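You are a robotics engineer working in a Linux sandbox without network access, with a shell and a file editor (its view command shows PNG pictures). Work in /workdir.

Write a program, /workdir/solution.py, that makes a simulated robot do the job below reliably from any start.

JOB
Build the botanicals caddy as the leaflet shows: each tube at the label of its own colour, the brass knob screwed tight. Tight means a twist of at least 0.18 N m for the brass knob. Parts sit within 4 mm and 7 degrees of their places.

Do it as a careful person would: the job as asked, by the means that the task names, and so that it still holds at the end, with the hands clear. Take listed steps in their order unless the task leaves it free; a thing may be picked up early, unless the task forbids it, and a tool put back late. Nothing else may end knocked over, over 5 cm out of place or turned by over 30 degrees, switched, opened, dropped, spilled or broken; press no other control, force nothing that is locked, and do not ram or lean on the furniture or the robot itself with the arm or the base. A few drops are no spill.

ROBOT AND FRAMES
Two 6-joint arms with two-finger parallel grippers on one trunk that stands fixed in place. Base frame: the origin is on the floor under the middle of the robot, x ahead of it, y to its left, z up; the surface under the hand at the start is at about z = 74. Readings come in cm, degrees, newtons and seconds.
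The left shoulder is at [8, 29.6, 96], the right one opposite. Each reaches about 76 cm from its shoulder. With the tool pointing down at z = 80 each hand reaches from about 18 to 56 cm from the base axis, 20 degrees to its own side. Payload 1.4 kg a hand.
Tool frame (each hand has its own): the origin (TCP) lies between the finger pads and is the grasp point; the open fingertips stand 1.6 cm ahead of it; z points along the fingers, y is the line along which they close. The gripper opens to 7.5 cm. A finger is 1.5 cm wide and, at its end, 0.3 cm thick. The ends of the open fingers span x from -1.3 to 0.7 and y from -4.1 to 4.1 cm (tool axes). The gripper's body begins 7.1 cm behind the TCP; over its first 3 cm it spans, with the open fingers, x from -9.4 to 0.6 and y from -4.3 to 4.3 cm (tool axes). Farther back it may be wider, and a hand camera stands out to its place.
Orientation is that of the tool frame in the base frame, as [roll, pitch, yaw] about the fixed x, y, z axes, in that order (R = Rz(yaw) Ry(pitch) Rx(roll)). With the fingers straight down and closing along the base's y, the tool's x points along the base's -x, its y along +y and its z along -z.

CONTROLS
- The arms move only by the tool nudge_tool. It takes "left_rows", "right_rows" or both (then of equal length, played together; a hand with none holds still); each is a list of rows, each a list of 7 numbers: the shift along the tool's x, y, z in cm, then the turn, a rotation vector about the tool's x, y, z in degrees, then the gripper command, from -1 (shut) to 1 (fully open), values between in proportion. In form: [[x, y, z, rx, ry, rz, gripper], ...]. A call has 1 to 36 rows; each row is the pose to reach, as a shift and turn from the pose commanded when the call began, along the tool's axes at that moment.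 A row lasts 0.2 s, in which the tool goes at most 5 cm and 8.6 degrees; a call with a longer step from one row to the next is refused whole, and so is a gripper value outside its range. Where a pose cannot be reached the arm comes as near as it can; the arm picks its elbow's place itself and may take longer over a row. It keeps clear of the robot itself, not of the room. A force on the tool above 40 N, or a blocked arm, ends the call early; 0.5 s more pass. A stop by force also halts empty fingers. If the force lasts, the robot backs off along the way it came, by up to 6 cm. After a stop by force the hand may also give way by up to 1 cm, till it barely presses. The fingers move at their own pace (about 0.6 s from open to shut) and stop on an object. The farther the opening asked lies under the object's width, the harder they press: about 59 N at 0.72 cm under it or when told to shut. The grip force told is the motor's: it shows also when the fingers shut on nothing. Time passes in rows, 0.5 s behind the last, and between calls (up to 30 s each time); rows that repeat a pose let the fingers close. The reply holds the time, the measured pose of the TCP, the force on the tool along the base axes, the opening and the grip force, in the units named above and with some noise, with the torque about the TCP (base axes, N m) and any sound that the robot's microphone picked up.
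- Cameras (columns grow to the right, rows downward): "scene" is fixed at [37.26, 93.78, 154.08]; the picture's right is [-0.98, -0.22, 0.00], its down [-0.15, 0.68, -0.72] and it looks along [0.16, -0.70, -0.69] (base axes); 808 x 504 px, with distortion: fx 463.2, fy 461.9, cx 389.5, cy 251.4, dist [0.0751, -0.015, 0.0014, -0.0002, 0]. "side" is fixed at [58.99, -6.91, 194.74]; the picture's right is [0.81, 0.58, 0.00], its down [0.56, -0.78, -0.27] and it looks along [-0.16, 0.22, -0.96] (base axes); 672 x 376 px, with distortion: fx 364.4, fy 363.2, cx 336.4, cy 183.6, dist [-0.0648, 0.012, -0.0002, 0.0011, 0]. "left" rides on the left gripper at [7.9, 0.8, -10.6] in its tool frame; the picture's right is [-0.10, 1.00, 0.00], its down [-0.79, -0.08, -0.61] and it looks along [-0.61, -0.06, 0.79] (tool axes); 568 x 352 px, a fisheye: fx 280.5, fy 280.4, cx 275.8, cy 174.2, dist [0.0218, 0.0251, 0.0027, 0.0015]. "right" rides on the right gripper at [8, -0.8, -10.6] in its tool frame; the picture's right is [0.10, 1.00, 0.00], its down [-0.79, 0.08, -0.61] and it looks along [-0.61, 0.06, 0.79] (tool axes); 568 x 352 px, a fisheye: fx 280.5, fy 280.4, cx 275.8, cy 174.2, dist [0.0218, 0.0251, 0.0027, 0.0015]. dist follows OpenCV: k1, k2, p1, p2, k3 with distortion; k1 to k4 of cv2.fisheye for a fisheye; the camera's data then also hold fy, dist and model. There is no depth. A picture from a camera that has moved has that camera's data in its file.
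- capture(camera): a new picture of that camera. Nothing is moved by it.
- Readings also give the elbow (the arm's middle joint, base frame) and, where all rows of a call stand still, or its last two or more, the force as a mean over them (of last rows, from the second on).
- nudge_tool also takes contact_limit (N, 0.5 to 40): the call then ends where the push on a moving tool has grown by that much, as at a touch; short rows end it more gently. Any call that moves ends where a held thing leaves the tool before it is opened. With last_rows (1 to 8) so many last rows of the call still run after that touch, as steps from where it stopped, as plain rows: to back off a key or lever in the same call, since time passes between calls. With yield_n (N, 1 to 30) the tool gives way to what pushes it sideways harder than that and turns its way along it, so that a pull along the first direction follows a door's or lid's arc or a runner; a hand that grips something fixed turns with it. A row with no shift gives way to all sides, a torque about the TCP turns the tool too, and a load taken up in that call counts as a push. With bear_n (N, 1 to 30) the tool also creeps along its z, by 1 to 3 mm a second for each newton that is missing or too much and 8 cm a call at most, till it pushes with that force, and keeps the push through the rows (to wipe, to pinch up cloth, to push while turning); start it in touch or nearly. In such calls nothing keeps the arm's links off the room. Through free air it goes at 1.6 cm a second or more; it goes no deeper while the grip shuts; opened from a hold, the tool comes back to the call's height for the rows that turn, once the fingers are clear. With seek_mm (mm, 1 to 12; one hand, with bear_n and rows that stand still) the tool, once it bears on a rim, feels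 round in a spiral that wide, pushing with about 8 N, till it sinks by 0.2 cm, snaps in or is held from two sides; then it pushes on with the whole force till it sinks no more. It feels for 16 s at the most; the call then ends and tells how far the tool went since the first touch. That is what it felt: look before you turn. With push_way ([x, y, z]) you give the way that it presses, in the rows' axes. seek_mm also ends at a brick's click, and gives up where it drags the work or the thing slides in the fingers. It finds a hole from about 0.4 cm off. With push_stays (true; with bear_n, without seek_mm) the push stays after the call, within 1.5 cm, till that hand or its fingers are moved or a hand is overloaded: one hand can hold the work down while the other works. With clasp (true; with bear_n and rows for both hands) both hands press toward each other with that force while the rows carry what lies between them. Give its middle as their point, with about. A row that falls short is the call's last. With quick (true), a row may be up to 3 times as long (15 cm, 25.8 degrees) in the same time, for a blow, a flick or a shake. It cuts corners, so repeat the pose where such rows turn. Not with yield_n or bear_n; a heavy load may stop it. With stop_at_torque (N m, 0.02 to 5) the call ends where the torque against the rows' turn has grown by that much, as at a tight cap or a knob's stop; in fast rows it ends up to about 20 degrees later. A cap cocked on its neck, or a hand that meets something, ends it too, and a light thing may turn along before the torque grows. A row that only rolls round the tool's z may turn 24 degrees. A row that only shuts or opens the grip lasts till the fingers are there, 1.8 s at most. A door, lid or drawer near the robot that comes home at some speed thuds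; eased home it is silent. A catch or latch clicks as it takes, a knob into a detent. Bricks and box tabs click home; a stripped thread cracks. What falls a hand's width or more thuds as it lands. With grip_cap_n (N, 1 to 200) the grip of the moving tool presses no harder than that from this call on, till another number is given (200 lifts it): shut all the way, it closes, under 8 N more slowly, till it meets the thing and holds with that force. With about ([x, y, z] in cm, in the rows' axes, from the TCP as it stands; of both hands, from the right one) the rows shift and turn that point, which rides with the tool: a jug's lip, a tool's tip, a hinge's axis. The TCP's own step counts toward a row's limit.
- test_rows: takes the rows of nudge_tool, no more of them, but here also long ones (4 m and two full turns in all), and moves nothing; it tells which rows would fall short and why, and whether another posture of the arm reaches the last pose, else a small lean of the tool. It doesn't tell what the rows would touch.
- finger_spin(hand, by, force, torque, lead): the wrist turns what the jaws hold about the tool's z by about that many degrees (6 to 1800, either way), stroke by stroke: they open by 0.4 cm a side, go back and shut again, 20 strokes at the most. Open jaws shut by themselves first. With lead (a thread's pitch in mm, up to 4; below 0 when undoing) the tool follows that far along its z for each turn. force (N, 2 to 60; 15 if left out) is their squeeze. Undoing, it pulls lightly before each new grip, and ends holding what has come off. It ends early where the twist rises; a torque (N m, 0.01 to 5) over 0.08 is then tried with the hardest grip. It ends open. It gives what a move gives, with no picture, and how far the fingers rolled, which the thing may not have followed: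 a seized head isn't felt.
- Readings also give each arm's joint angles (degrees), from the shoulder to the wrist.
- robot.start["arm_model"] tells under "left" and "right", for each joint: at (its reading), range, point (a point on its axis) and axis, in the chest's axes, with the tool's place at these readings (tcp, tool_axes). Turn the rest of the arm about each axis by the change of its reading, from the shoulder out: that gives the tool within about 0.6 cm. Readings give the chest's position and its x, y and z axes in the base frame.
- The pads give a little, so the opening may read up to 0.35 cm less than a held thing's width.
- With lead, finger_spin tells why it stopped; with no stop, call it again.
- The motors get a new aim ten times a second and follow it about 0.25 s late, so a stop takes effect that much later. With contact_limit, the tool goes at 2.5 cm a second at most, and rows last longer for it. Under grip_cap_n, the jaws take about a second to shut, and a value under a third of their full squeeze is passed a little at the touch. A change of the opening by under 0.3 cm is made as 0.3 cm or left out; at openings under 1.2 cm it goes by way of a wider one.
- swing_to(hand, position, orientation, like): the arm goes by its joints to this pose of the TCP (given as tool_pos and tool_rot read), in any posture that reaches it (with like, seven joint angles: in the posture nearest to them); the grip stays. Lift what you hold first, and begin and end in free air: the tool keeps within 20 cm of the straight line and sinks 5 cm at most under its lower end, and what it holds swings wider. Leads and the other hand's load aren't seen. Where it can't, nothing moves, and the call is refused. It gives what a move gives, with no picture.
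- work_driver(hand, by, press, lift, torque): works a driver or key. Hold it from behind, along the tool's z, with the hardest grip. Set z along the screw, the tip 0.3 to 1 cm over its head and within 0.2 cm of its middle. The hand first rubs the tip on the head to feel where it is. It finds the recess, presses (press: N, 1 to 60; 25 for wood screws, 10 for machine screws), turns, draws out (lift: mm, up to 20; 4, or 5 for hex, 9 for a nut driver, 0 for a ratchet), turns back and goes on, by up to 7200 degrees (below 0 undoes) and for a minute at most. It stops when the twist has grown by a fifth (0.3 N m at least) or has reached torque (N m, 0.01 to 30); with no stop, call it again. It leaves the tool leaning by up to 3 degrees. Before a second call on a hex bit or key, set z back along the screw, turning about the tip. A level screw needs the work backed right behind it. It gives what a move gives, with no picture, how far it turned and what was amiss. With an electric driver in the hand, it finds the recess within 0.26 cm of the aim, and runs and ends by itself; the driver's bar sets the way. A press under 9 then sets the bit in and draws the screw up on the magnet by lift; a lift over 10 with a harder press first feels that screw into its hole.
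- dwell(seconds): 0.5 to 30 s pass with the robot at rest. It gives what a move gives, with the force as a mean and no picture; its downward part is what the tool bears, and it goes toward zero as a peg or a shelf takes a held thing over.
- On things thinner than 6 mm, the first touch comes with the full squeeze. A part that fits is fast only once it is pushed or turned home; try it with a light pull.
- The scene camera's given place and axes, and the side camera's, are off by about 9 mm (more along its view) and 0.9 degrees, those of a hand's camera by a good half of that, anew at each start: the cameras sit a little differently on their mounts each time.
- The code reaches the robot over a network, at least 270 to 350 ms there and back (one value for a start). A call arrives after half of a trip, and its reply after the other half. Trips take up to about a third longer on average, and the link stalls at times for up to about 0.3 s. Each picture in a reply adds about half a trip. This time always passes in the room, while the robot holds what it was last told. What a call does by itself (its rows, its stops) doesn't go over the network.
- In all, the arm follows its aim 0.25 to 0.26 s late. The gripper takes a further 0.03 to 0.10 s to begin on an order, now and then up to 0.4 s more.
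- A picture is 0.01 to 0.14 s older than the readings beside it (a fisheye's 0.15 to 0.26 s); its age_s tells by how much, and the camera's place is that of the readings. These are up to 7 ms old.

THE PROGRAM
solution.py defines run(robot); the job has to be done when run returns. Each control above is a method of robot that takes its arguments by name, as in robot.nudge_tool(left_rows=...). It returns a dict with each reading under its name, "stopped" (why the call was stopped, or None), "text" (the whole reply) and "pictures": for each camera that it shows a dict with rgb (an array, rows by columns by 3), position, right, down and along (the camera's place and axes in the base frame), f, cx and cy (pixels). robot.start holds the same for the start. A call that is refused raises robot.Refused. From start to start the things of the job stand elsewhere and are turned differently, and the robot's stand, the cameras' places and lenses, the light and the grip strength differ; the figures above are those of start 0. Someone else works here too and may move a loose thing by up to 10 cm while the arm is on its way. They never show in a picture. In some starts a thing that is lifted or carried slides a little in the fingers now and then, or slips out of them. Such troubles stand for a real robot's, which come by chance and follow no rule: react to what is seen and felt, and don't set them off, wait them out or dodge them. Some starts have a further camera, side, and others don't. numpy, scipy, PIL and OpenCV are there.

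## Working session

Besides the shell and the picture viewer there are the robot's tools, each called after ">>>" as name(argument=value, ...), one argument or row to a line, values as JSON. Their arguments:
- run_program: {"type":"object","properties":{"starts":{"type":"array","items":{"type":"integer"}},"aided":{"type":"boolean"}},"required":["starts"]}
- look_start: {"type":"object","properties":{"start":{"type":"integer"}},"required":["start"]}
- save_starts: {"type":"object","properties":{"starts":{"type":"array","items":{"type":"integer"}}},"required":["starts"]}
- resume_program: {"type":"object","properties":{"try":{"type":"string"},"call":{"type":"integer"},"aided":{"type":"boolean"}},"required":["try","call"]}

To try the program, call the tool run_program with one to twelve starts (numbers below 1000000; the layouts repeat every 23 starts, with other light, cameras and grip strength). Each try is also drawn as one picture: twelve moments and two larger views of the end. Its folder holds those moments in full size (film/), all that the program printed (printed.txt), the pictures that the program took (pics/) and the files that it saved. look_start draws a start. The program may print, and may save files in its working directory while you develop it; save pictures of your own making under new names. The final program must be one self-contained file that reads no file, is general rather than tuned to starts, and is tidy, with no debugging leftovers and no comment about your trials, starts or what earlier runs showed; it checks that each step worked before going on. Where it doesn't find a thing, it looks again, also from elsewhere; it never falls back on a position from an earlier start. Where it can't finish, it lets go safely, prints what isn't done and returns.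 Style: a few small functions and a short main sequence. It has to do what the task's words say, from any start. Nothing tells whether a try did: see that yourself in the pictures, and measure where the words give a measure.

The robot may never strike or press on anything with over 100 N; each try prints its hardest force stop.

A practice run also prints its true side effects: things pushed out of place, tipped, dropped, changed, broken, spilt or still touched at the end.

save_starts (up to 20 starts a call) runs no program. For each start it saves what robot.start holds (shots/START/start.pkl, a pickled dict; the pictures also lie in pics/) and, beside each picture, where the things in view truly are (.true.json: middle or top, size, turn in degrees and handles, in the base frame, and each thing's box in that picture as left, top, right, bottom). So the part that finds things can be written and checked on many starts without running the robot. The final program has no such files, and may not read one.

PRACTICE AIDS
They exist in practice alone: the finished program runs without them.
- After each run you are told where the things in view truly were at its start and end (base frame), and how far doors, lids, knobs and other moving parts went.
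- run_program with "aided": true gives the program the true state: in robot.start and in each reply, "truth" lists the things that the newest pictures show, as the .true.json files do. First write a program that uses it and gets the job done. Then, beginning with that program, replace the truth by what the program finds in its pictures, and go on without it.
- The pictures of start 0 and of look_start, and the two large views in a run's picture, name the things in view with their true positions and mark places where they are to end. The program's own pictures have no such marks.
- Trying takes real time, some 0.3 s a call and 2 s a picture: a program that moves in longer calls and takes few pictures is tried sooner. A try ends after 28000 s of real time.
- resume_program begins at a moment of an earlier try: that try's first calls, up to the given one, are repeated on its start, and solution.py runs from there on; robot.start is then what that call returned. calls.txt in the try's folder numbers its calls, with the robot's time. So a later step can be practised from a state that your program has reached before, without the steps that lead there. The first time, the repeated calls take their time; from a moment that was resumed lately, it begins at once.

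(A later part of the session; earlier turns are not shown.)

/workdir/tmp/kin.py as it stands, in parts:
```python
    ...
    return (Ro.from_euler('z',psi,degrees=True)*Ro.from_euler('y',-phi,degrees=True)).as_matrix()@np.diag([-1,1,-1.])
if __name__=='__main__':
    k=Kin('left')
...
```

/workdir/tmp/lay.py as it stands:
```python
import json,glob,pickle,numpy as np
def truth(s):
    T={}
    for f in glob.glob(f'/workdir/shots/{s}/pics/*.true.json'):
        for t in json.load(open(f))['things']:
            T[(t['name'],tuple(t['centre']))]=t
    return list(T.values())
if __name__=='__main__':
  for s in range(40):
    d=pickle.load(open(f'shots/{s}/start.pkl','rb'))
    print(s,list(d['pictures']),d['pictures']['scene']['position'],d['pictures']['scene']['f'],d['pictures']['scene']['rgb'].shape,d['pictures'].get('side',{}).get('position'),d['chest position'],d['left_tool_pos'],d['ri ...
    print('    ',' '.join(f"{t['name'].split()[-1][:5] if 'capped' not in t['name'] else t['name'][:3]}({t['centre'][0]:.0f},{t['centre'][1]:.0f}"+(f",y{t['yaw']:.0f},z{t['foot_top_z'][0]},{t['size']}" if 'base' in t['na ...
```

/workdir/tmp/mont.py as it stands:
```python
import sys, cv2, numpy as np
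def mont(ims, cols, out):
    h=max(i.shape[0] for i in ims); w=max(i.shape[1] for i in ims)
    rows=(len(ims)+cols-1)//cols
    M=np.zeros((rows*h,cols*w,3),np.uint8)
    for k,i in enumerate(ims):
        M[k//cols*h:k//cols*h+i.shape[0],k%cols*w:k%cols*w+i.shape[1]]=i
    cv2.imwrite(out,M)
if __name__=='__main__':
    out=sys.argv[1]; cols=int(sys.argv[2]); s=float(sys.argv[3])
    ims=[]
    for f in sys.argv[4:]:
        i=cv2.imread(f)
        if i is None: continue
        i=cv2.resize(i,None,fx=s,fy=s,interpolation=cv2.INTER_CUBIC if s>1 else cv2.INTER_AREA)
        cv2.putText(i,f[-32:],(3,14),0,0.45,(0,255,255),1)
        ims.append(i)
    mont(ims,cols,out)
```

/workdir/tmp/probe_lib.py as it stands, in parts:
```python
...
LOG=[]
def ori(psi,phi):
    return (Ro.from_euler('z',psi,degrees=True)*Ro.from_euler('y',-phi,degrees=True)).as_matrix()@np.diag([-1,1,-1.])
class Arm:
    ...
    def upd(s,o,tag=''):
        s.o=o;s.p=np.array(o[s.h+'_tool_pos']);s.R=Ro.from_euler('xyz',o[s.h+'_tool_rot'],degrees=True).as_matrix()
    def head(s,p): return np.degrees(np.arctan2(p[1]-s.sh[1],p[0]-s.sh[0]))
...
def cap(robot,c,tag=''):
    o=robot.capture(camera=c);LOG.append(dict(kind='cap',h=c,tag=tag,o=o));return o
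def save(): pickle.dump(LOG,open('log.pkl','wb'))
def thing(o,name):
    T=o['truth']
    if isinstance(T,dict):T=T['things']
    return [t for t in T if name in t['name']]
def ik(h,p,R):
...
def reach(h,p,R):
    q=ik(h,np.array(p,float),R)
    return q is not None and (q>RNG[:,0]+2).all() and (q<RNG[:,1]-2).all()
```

View /workdir/tmp/a.png

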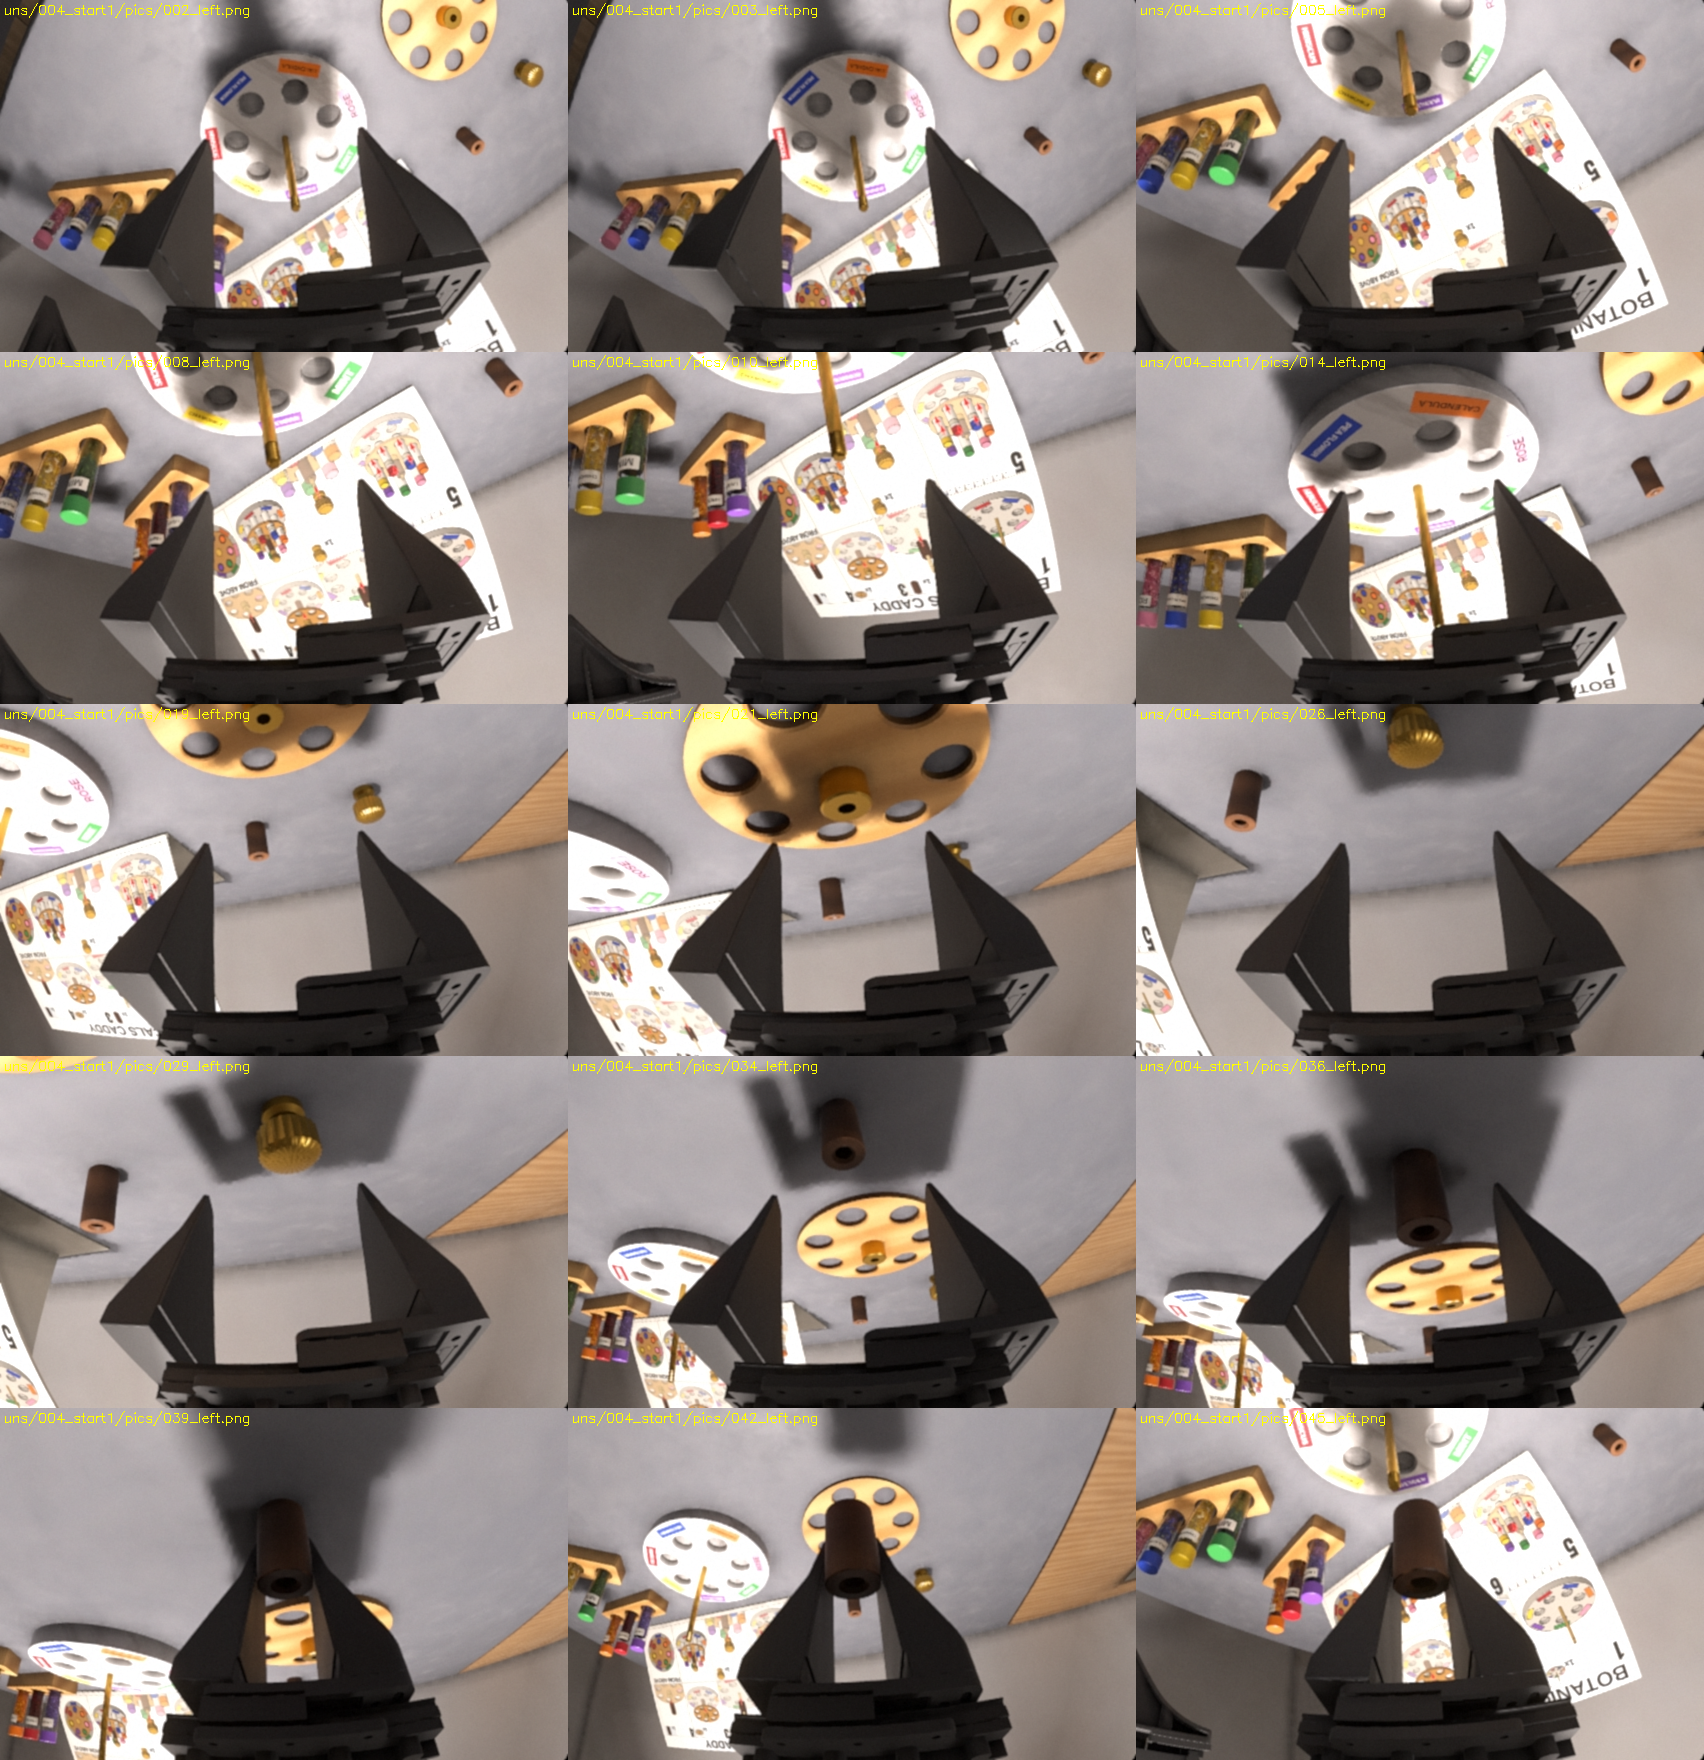

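View /workdir/tmp/b.png

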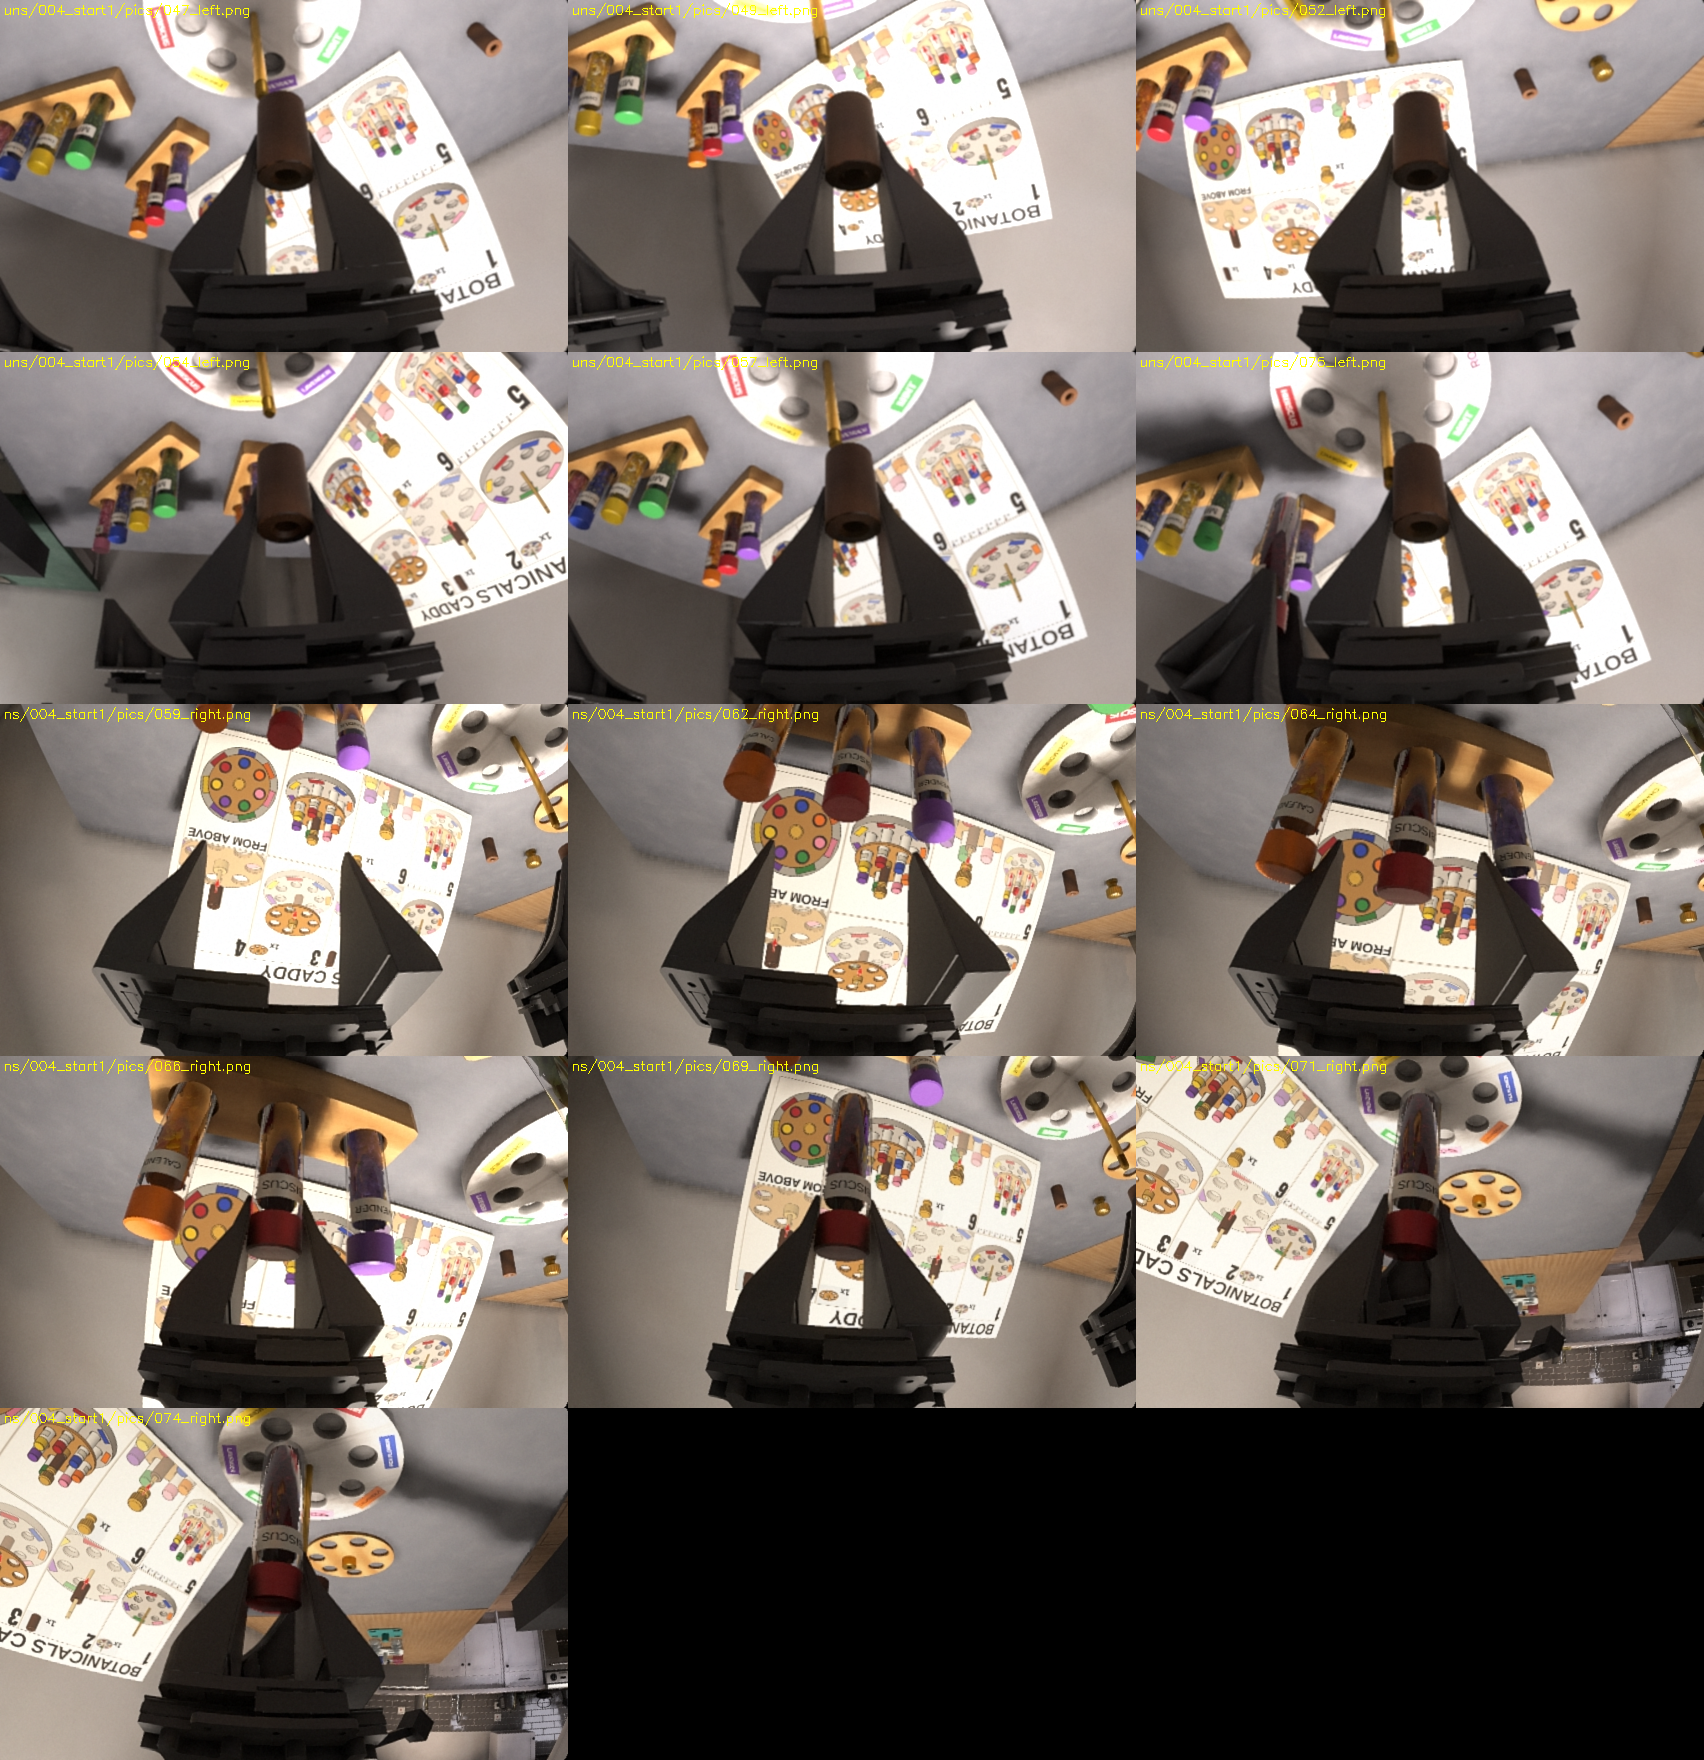

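```bash
cd /workdir; cat > tmp/vis0.py <<'E'
import numpy as np, cv2, pickle, sys
sys.path.insert(0,'/workdir/tmp')
from scipy.spatial.transform import Rotation as Ro
from scipy.ndimage import map_coordinates
from scipy.optimize import least_squares
from lay import truth
from mont import mont
np.set_printoptions(suppress=True,precision=3,linewidth=170)
class Cam:
    def __init__(s,p):
        s.p=p;s.pos=np.array(p['position']);s.R=Ro.from_matrix(np.array([p['right'],p['down'],p['along']]).T).as_matrix();s.rgb=p['rgb']
        s.img=cv2.GaussianBlur(s.rgb.astype(np.float32),(0,0),0.6)
    def pix(s,X):
        p=s.p;k=p['dist']
        if p['model']=='fisheye':
            r=np.hypot(X[...,0],X[...,1])+1e-9;t=np.arctan2(r,X[...,2]);t2=t*t
            g=t*(1+t2*(k[0]+t2*(k[1]+t2*(k[2]+t2*k[3]))))/r;x,y=X[...,0]*g,X[...,1]*g
        else:
            a,b=X[...,0]/X[...,2],X[...,1]/X[...,2];r2=a*a+b*b;g=1+r2*(k[0]+r2*(k[1]+r2*k[4]))
            x=a*g+2*k[2]*a*b+k[3]*(r2+2*a*a);y=b*g+k[2]*(r2+2*b*b)+2*k[3]*a*b
        return np.stack([x*p['f']+p['cx'],y*p['fy']+p['cy']],-1)
    def pose(s,d): return s.pos+d[:3],Ro.from_rotvec(d[3:6],degrees=True).as_matrix()@s.R
    def proj(s,P,d=np.zeros(6)):
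        pos,R=s.pose(d);return s.pix((P-pos)@R)
    def samp(s,uv): 
        sh=uv.shape[:-1];uv=uv.reshape(-1,2)
        return np.stack([map_coordinates(s.img[...,c],[uv[:,1],uv[:,0]],order=1,mode='nearest') for c in range(3)],-1).reshape(*sh,3)
def circ(c,r,n):
    a=np.arange(n)*2*np.pi/n;u=np.c_[np.cos(a),np.sin(a),0*a]
    return np.array(c)+r*u,np.c_[-u[:,1],u[:,0],0*a]
def edges(cam,P,T,d,w):
    uv=cam.proj(P,d);t=cam.proj(P+.01*T,d)-uv;t/=np.linalg.norm(t,axis=1)[:,None];n=np.c_[t[:,1],-t[:,0]]
    s=np.arange(-w-1,w+1.01,.25);I=cam.samp(uv[:,None]+s[None,:,None]*n[:,None])
    g=np.linalg.norm(I[:,6:]-I[:,:-6],axis=2);s=s[3:-3];k=g[:,1:-1].argmax(1)+1;i=np.arange(len(k))
    a,b,c=g[i,k-1],g[i,k],g[i,k+1];ok=(b>=a)&(b>=c)&(b>10)
    h,W=cam.rgb.shape[:2];ok&=(uv[:,0]>3)&(uv[:,1]>3)&(uv[:,0]<W-3)&(uv[:,1]<h-3)
    off=s[k]+.25*np.clip((a-c)/(2*(a-2*b+c)-1e-9),-.5,.5)
    return uv+off[:,None]*n,n,ok
def top(cam,c,yaw,z,d=np.zeros(6),ext=11,res=.04):
    g=np.arange(-ext,ext,res);X,Y=np.meshgrid(g,-g);a=np.radians(yaw)
    P=np.stack([c[0]+X*np.cos(a)-Y*np.sin(a),c[1]+X*np.sin(a)+Y*np.cos(a),0*X+z],-1)
    uv=cam.proj(P,d).astype(np.float32);return cv2.remap(cam.rgb,uv[...,0],uv[...,1],cv2.INTER_CUBIC)[...,::-1].copy()
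E
python3 - <<'E'
import sys;sys.path.insert(0,'tmp')
from vis0 import *
ims=[]
for s in (2,3,12):
    d=pickle.load(open(f'shots/{s}/start.pkl','rb'));c=Cam(d['pictures']['scene'])
    for nm,z in (('base',76),('plate',74.4)):
        t=[t for t in truth(s) if nm in t['name']][0]
        ims.append(top(c,t['centre'],t['yaw'],z,res=.05))
import glob
def crop(f,x,y,r=40): return cv2.resize(cv2.imread(f)[max(0,y-r):y+r,x-r:x+r][::-1,::-1],None,fx=220/r,fy=220/r,interpolation=cv2.INTER_CUBIC)
P='runs/004_start1/pics/'
ims+=[crop(P+'010_left.png',268,90),crop(P+'029_left.png',290,80,50),crop(P+'021_left.png',278,85,50),crop(P+'071_right.png',280,70,50),crop(P+'019_left.png',368,100,25),crop(P+'075_left.png',150,170,50)]
mont(ims,4,'tmp/a.png')
E
```

```text
(no output)
```

View /workdir/tmp/a.png

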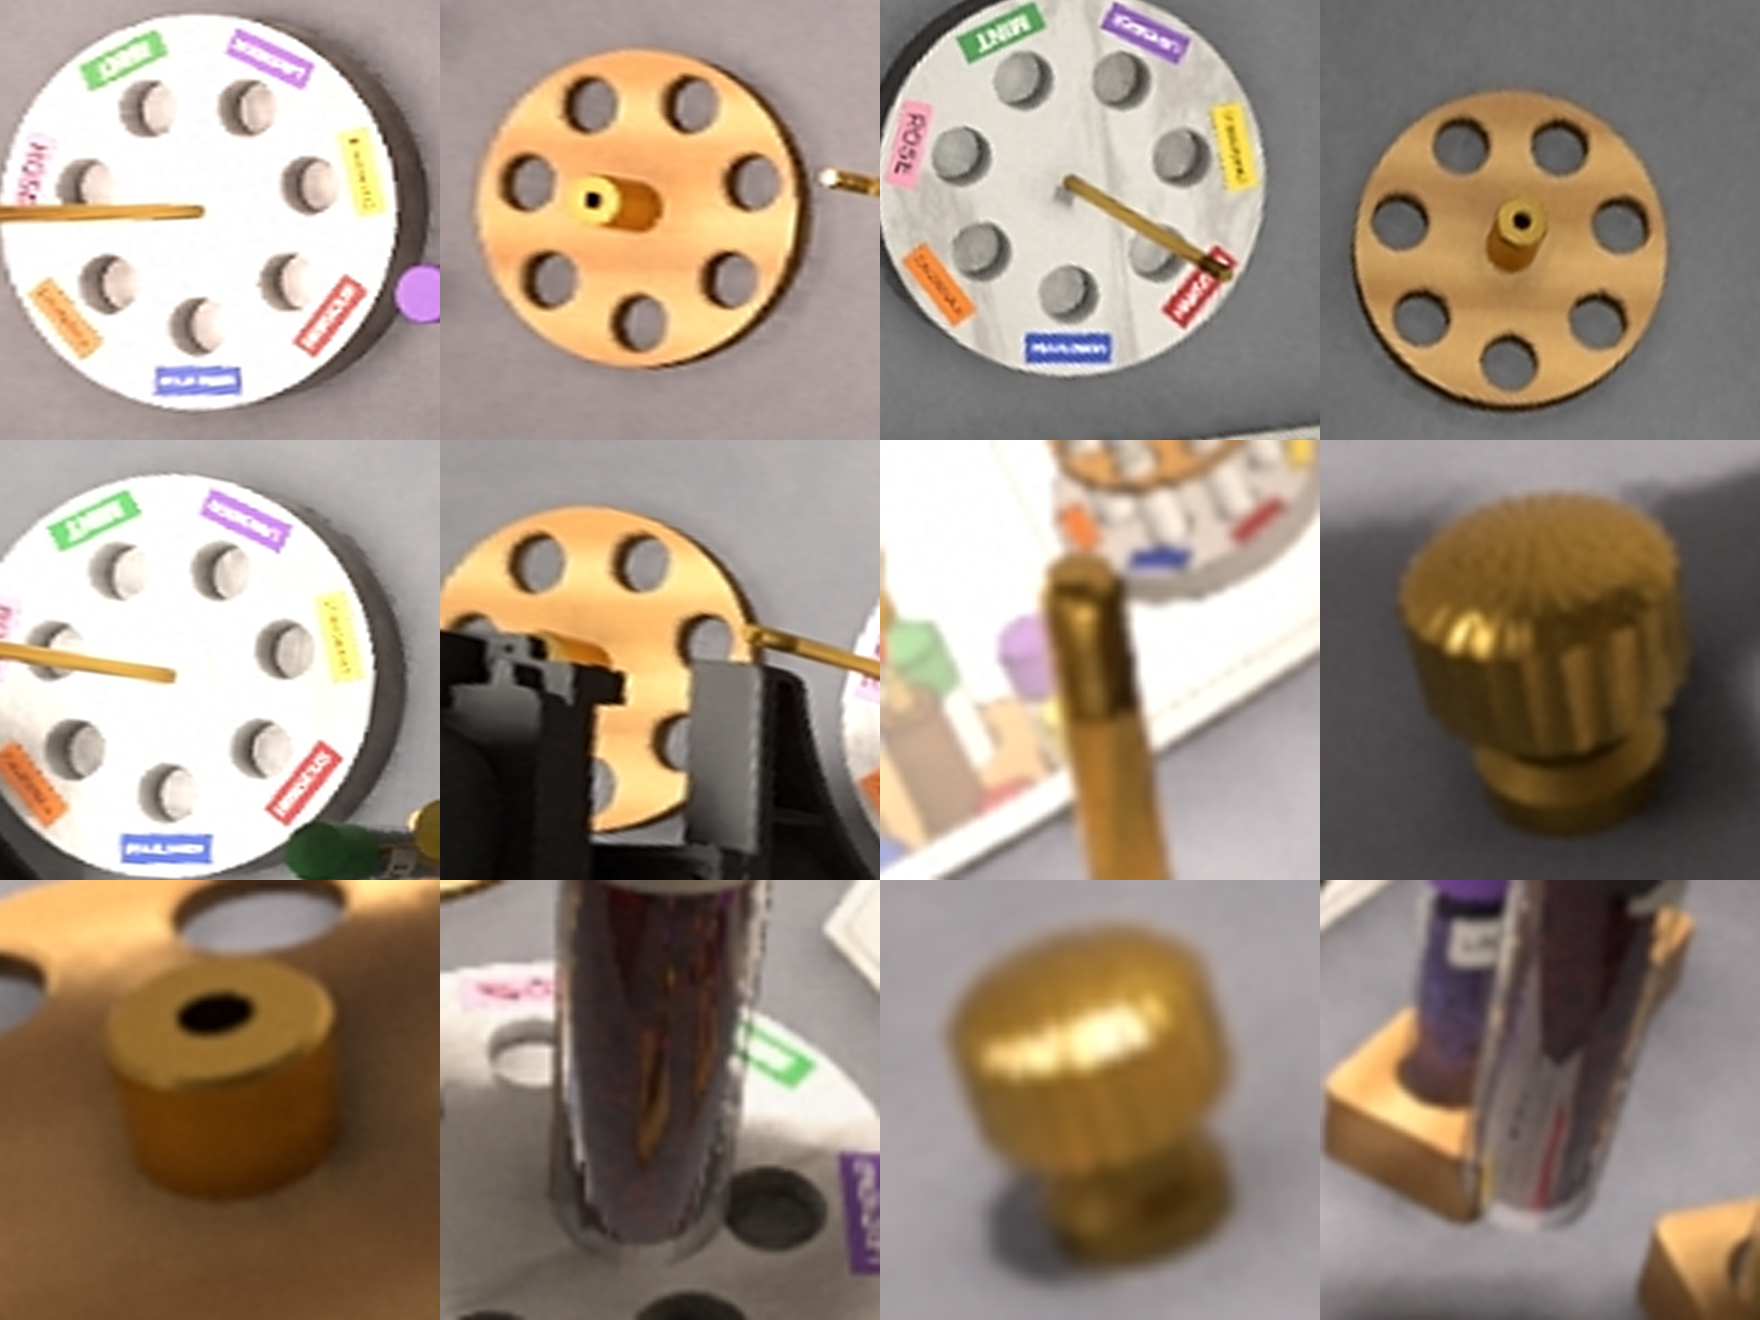

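```bash
cd /workdir; cat > tmp/geo.py <<'E'
from vis0 import *
def base_model(c,yaw,g):
    R,ring,wr,l0,l1,lw,zt=g
    P=[];T=[]
    p,t=circ([c[0],c[1],zt],R,90);P+=[p];T+=[t]
    for k in range(7):
        a=np.radians(yaw-90+k*360/7);u=np.array([np.cos(a),np.sin(a),0]);v=np.array([-u[1],u[0],0]);o=np.array([c[0],c[1],zt])
        p,t=circ(o+ring*u,wr,16);P+=[p];T+=[t]
        for r in (l0,l1):
            s=np.linspace(-.85,.85,7)[:,None]*lw;P+=[o+r*u+s*v];T+=[0*s+v]
        for w in (-lw,lw):
            s=np.array([.3,.7])[:,None];P+=[o+(l0+s*(l1-l0))*u+w*v];T+=[0*s+u]
    return np.vstack(P),np.vstack(T)
def plate_model(c,yaw,g):
    R,ring,wr,hr,br,zh,zt=g
    L=[circ([c[0],c[1],zt],R,70),circ([c[0],c[1],zh],hr,20),circ([c[0],c[1],zh],br,10)]
    for k in range(7):
        a=np.radians(yaw-90+k*360/7);L+=[circ([c[0]+ring*np.cos(a),c[1]+ring*np.sin(a),zt],wr,16)]
    return np.vstack([l[0] for l in L]),np.vstack([l[1] for l in L])
def coarse(cam,P,T,rng=30):
    uv=cam.proj(P);t=cam.proj(P+.01*T)-uv;t/=np.linalg.norm(t,axis=1)[:,None];n=np.c_[t[:,1],-t[:,0]]
    im=cv2.GaussianBlur(cam.img,(0,0),1);gx=cv2.Sobel(im,-1,1,0)/8;gy=cv2.Sobel(im,-1,0,1)/8;best=(0,0)
    h,w=im.shape[:2]
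    for dx in range(-rng,rng+1):
      for dy in range(-rng,rng+1):
        u=np.clip(np.round(uv[:,0]+dx).astype(int),0,w-1);v=np.clip(np.round(uv[:,1]+dy).astype(int),0,h-1)
        s=np.minimum(np.linalg.norm(gx[v,u]*n[:,:1]+gy[v,u]*n[:,1:],axis=1),15).sum()-np.minimum(np.linalg.norm(gx[v,u]*t[:,:1]+gy[v,u]*t[:,1:],axis=1),15).sum()
        if s>best[0]:best=(s,(dx,dy))
    return least_squares(lambda d:np.r_[(cam.proj(P,d)-uv-best[1]).ravel()*.1,d],np.zeros(6)).x
def fit(cam,P,T,d,ws=(4,3,2,1.5)):
    for w in ws:
        e,n,ok=edges(cam,P,T,d,w)
        r=least_squares(lambda d:np.r_[((cam.proj(P[ok],d)-e[ok])*n[ok]).sum(1),d*.1],d,loss='cauchy',f_scale=w/5);d=r.x
    return d,np.median(abs(r.fun)),ok.sum()
if __name__=='__main__':
  for nm,model,g0 in (('base',base_model,[10,5.7,1.4,7.7,9.2,2.15,76]),('plate',plate_model,[8,5.7,1.4,1.3,.45,76.4,74.5])):
    G=[]
    for s in (1,2,3,4,5,14,19,20,24,25,27):
        d=pickle.load(open(f'/workdir/shots/{s}/start.pkl','rb'));c=Cam(d['pictures']['scene'])
        t=[t for t in truth(s) if nm in t['name']][0]
        g=np.array(g0,float);P,T=model(t['centre'],t['yaw'],g)
        d,r,n=fit(c,P,T,coarse(c,P,T,25))
        for it in range(2):
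            e,n,ok=edges(c,*model(t['centre'],t['yaw'],g),d,1.5)
            x=least_squares(lambda x:np.r_[((c.proj(model(t['centre'],t['yaw'],x[6:])[0][ok],x[:6])-e[ok])*n[ok]).sum(1),x[:6]*.2,(x[12]-g0[6])*1,(x[11]-g0[5])*(nm=='plate')],np.r_[d,g],loss='cauchy',f_scale=.3).x
            d,g=x[:6],x[6:]
        print(s,d,g,round(r,2));G.append(g)
    print(nm,np.median(G,0))
E
cd tmp; python3 geo.py
```

```text
1 [ 0.561 -0.017 -0.052 -0.707  1.2    0.553] [ 9.797  5.68   1.437  7.648  9.14   2.171 76.002] 0.23
2 [-1.55  -0.471 -0.473 -0.055 -0.258 -0.544] [ 9.808  5.7    1.414  7.664  9.095  2.151 76.017] 0.25
3 [ 0.483  0.57   0.485  0.005 -0.902  0.393] [ 9.836  5.718  1.48   7.692  9.183  2.176 75.982] 0.34
4 [ 1.127 -0.04   0.061  0.737  0.439 -0.072] [ 9.842  5.715  1.476  7.691  9.163  2.171 75.998] 0.3
5 [0.471 0.402 0.275 0.159 0.034 0.575] [ 9.931  5.765  1.462  7.764  9.245  2.191 75.989] 0.3
14 [-1.399 -0.056 -0.121  0.514 -0.225  0.105] [10.136  5.89   1.497  7.892  9.428  2.246 76.005] 0.23
19 [-0.07   0.387  0.215  0.542 -0.803  0.712] [10.063  5.846  1.487  7.855  9.362  2.218 75.992] 0.33
20 [-0.805  0.284  0.47  -0.02   0.633  0.22 ] [10.029  5.819  1.416  7.825  9.308  2.206 75.983] 0.24
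24 [-0.918  0.975  0.936  0.038 -0.864  0.176] [10.076  5.854  1.505  7.879  9.384  2.218 75.973] 0.33
25 [-0.012  0.169  0.166 -0.14  -0.938  0.887] [ 9.923  5.757  1.454  7.754  9.227  2.186 75.993] 0.28
27 [ 0.507  0.233  0.059  0.218 -0.05   0.471] [ 9.924  5.76   1.441  7.748  9.223  2.199 75.998] 0.25
base [ 9.924  5.76   1.462  7.754  9.227  2.191 75.993]
1 [ 0.164  0.23  -0.098 -0.546  1.168  0.982] [ 7.785  5.692  1.496  1.109  0.404 76.301 74.605] 0.23
2 [-0.952 -0.248 -0.239 -0.087 -0.314 -0.051] [ 7.831  5.709  1.45   1.15   0.399 76.31  74.602] 0.2
3 [ 0.147  0.475  0.468  0.179 -0.843  0.314] [ 7.873  5.735  1.486  1.123  0.417 76.298 74.58 ] 0.2
4 [-0.205  0.133  0.173  0.755  0.362 -0.79 ] [ 7.854  5.728  1.483  1.206  0.401 76.343 74.55 ] 0.21
5 [0.441 0.193 0.275 0.199 0.027 0.428] [ 7.926  5.788  1.463  1.241  0.408 76.316 74.571] 0.2
14 [-0.349 -0.198  0.177  0.566 -0.12  -0.623] [ 8.122  5.913  1.519  1.302  0.419 76.336 74.556] 0.3
19 [ 0.599  0.308  0.03   0.592 -0.624  0.958] [ 8.028  5.842  1.51   1.232  0.391 76.341 74.558] 0.21
20 [ 0.313  0.279  0.447 -0.046  0.563  0.987] [ 7.999  5.813  1.462  1.217  0.421 76.34  74.542] 0.22
24 [-0.05   0.949  1.133 -0.09  -0.704  0.573] [ 8.035  5.873  1.507  1.166  0.4   76.321 74.546] 0.23
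25 [ 0.441  0.452  0.463 -0.263 -0.957  1.279] [ 7.92   5.77   1.449  1.236  0.402 76.312 74.568] 0.2
27 [-0.315  0.071  0.333  0.098  0.006 -0.131] [ 7.914  5.767  1.453  1.255  0.349 76.281 74.6  ] 0.21
plate [ 7.92   5.77   1.483  1.217  0.402 76.316 74.568]
```

```bash
cd /workdir; cat >> tmp/probe_lib.py <<'E'
def rot(ax,deg):
    c,s=np.cos(np.radians(deg)),np.sin(np.radians(deg));i,j=(ax+1)%3,(ax+2)%3;M=np.eye(3);M[i,i]=M[j,j]=c;M[i,j]=-s;M[j,i]=s;return M
def fk(h,q):
    sg=1 if h=='left' else -1
    p=np.array([6,30*sg,96.]);R=np.eye(3)
    for ax,a,l in ((2,-sg*q[0],(2,0,0)),(1,q[1],(0,0,26.4)),(1,q[2]-13.78,(0,0,25.22)),(1,q[3]+13.78,(0,0,7.4)),(0,-sg*(q[4]-90),(0,0,0)),(2,-sg*q[5],(4.4,0,16.65))):
        R=R@rot(ax,a);p=p+R@l
    return p,R
def rows(s,poses,tag='',**kw):
    rw=[[*(s.cR.T@(p-s.cp)),*Ro.from_matrix(s.cR.T@R).as_rotvec(degrees=True),s.g] for p,R in poses]
    o=s.r.nudge_tool(**{s.h+'_rows':np.array(rw).tolist()},**kw);s.cp,s.cR=poses[-1];s.upd(o)
    LOG.append(dict(kind='go',h=s.h,tag=tag,cp=s.cp,cR=s.cR,o=o))
    ex=[k+':'+str(o[k]) for k in o if 'reach' in k]
    if ex or o['stopped']: print('SHORT',ex,o['stopped']);s.cp,s.cR=s.p.copy(),s.R.copy()
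    return o
def jgo(s,p,R,tag='',dither=0):
    q0=ik(s.h,s.cp,s.cR);q1=ik(s.h,p,R);n=1
    while True:
        P=[fk(s.h,q0+(q1-q0)*k/n) for k in range(n+1)]
        if all(np.linalg.norm(a[0]-b[0])<4 and Ro.from_matrix(a[1].T@b[1]).magnitude()<.13 for a,b in zip(P,P[1:])):break
        n+=1
    P=P[1:]
    if dither:
        for a in (1,-.8,.6,-.45,.3,-.15,0):P+=[fk(s.h,q1+a*dither*np.ones(6))]*2
    return rows(s,P+[P[-1]],tag)
E
python3 - <<'E'
import sys;sys.path.insert(0,'tmp')
from probe_lib import *
for h in ('left','right'):
    q=np.array([20,30,70,40,70,25.]);print(ik(h,*fk(h,q)))
E
cat tmp/probe_lib.py > solution.py; cat >> solution.py <<'E'
def run(robot):
  try:
    L=Arm(robot,'left');R=Arm(robot,'right');rg=np.random.default_rng(1)
    b=np.array(thing(robot.start,'caddy base')[0]['centre']);b[2]=76
    for A in (L,R):
        sg=np.sign(A.sh[1]);A.home=(np.array([28,42*sg,97.]),ori(0,0));jgo(A,*A.home)
        o=robot.swing_to(hand=A.h,position=A.home[0].tolist(),orientation=Ro.from_matrix(A.home[1]).as_euler('xyz',degrees=True).tolist());print(o['text'])
    for A in (L,R):
        n=0
        while n<22:
            psi=A.head(b)+rg.uniform(-50,50);phi=rg.uniform(-10,35);Rt=ori(psi,phi)@rot(0,rg.uniform(-8,8))
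            a=np.radians(psi+rg.uniform(-20,20));p=b-rg.uniform(4,25)*np.array([np.cos(a),np.sin(a),0]);p[2]=rg.uniform(92,99)
            c=p+Rt@[7.9,0,-10.6];v=Rt.T@(b-c);el=np.degrees(np.arctan2(v[0],v[2]))+37.6
            if not(2<el<16) or not reach(A.h,p,Rt) or p[0]<30:continue
            q=ik(A.h,p,Rt)
            if q[2]<30 or q[3]>82:continue
            jgo(A,p,Rt,'view');cap(robot,A.h,'view');n+=1
        q=ik(A.h,A.cp,A.cR)
        for sgn in (1,-1,1,-1):
            jgo(A,*fk(A.h,q+sgn*np.array([3,3,-3,3,3,3])),'away');jgo(A,*fk(A.h,q),'back');cap(robot,A.h,'back')
        for sgn in (1,-1,1,-1):
          for am in (1,1.5):
            jgo(A,*fk(A.h,q+sgn*np.array([3,3,-3,3,3,3])),'away');jgo(A,*fk(A.h,q),'dither%g'%am,am)
        for k in list(range(10))+list(range(10,-10,-1))+list(range(-10,1)):
            jgo(A,*fk(A.h,q+k*.2*np.array([1,1,-1,1,1,1])),'step')
        jgo(A,*A.home)
  finally: save()
E
```

```text
[20. 30. 70. 40. 70. 25.]
[20. 30. 70. 40. 70. 25.]
```

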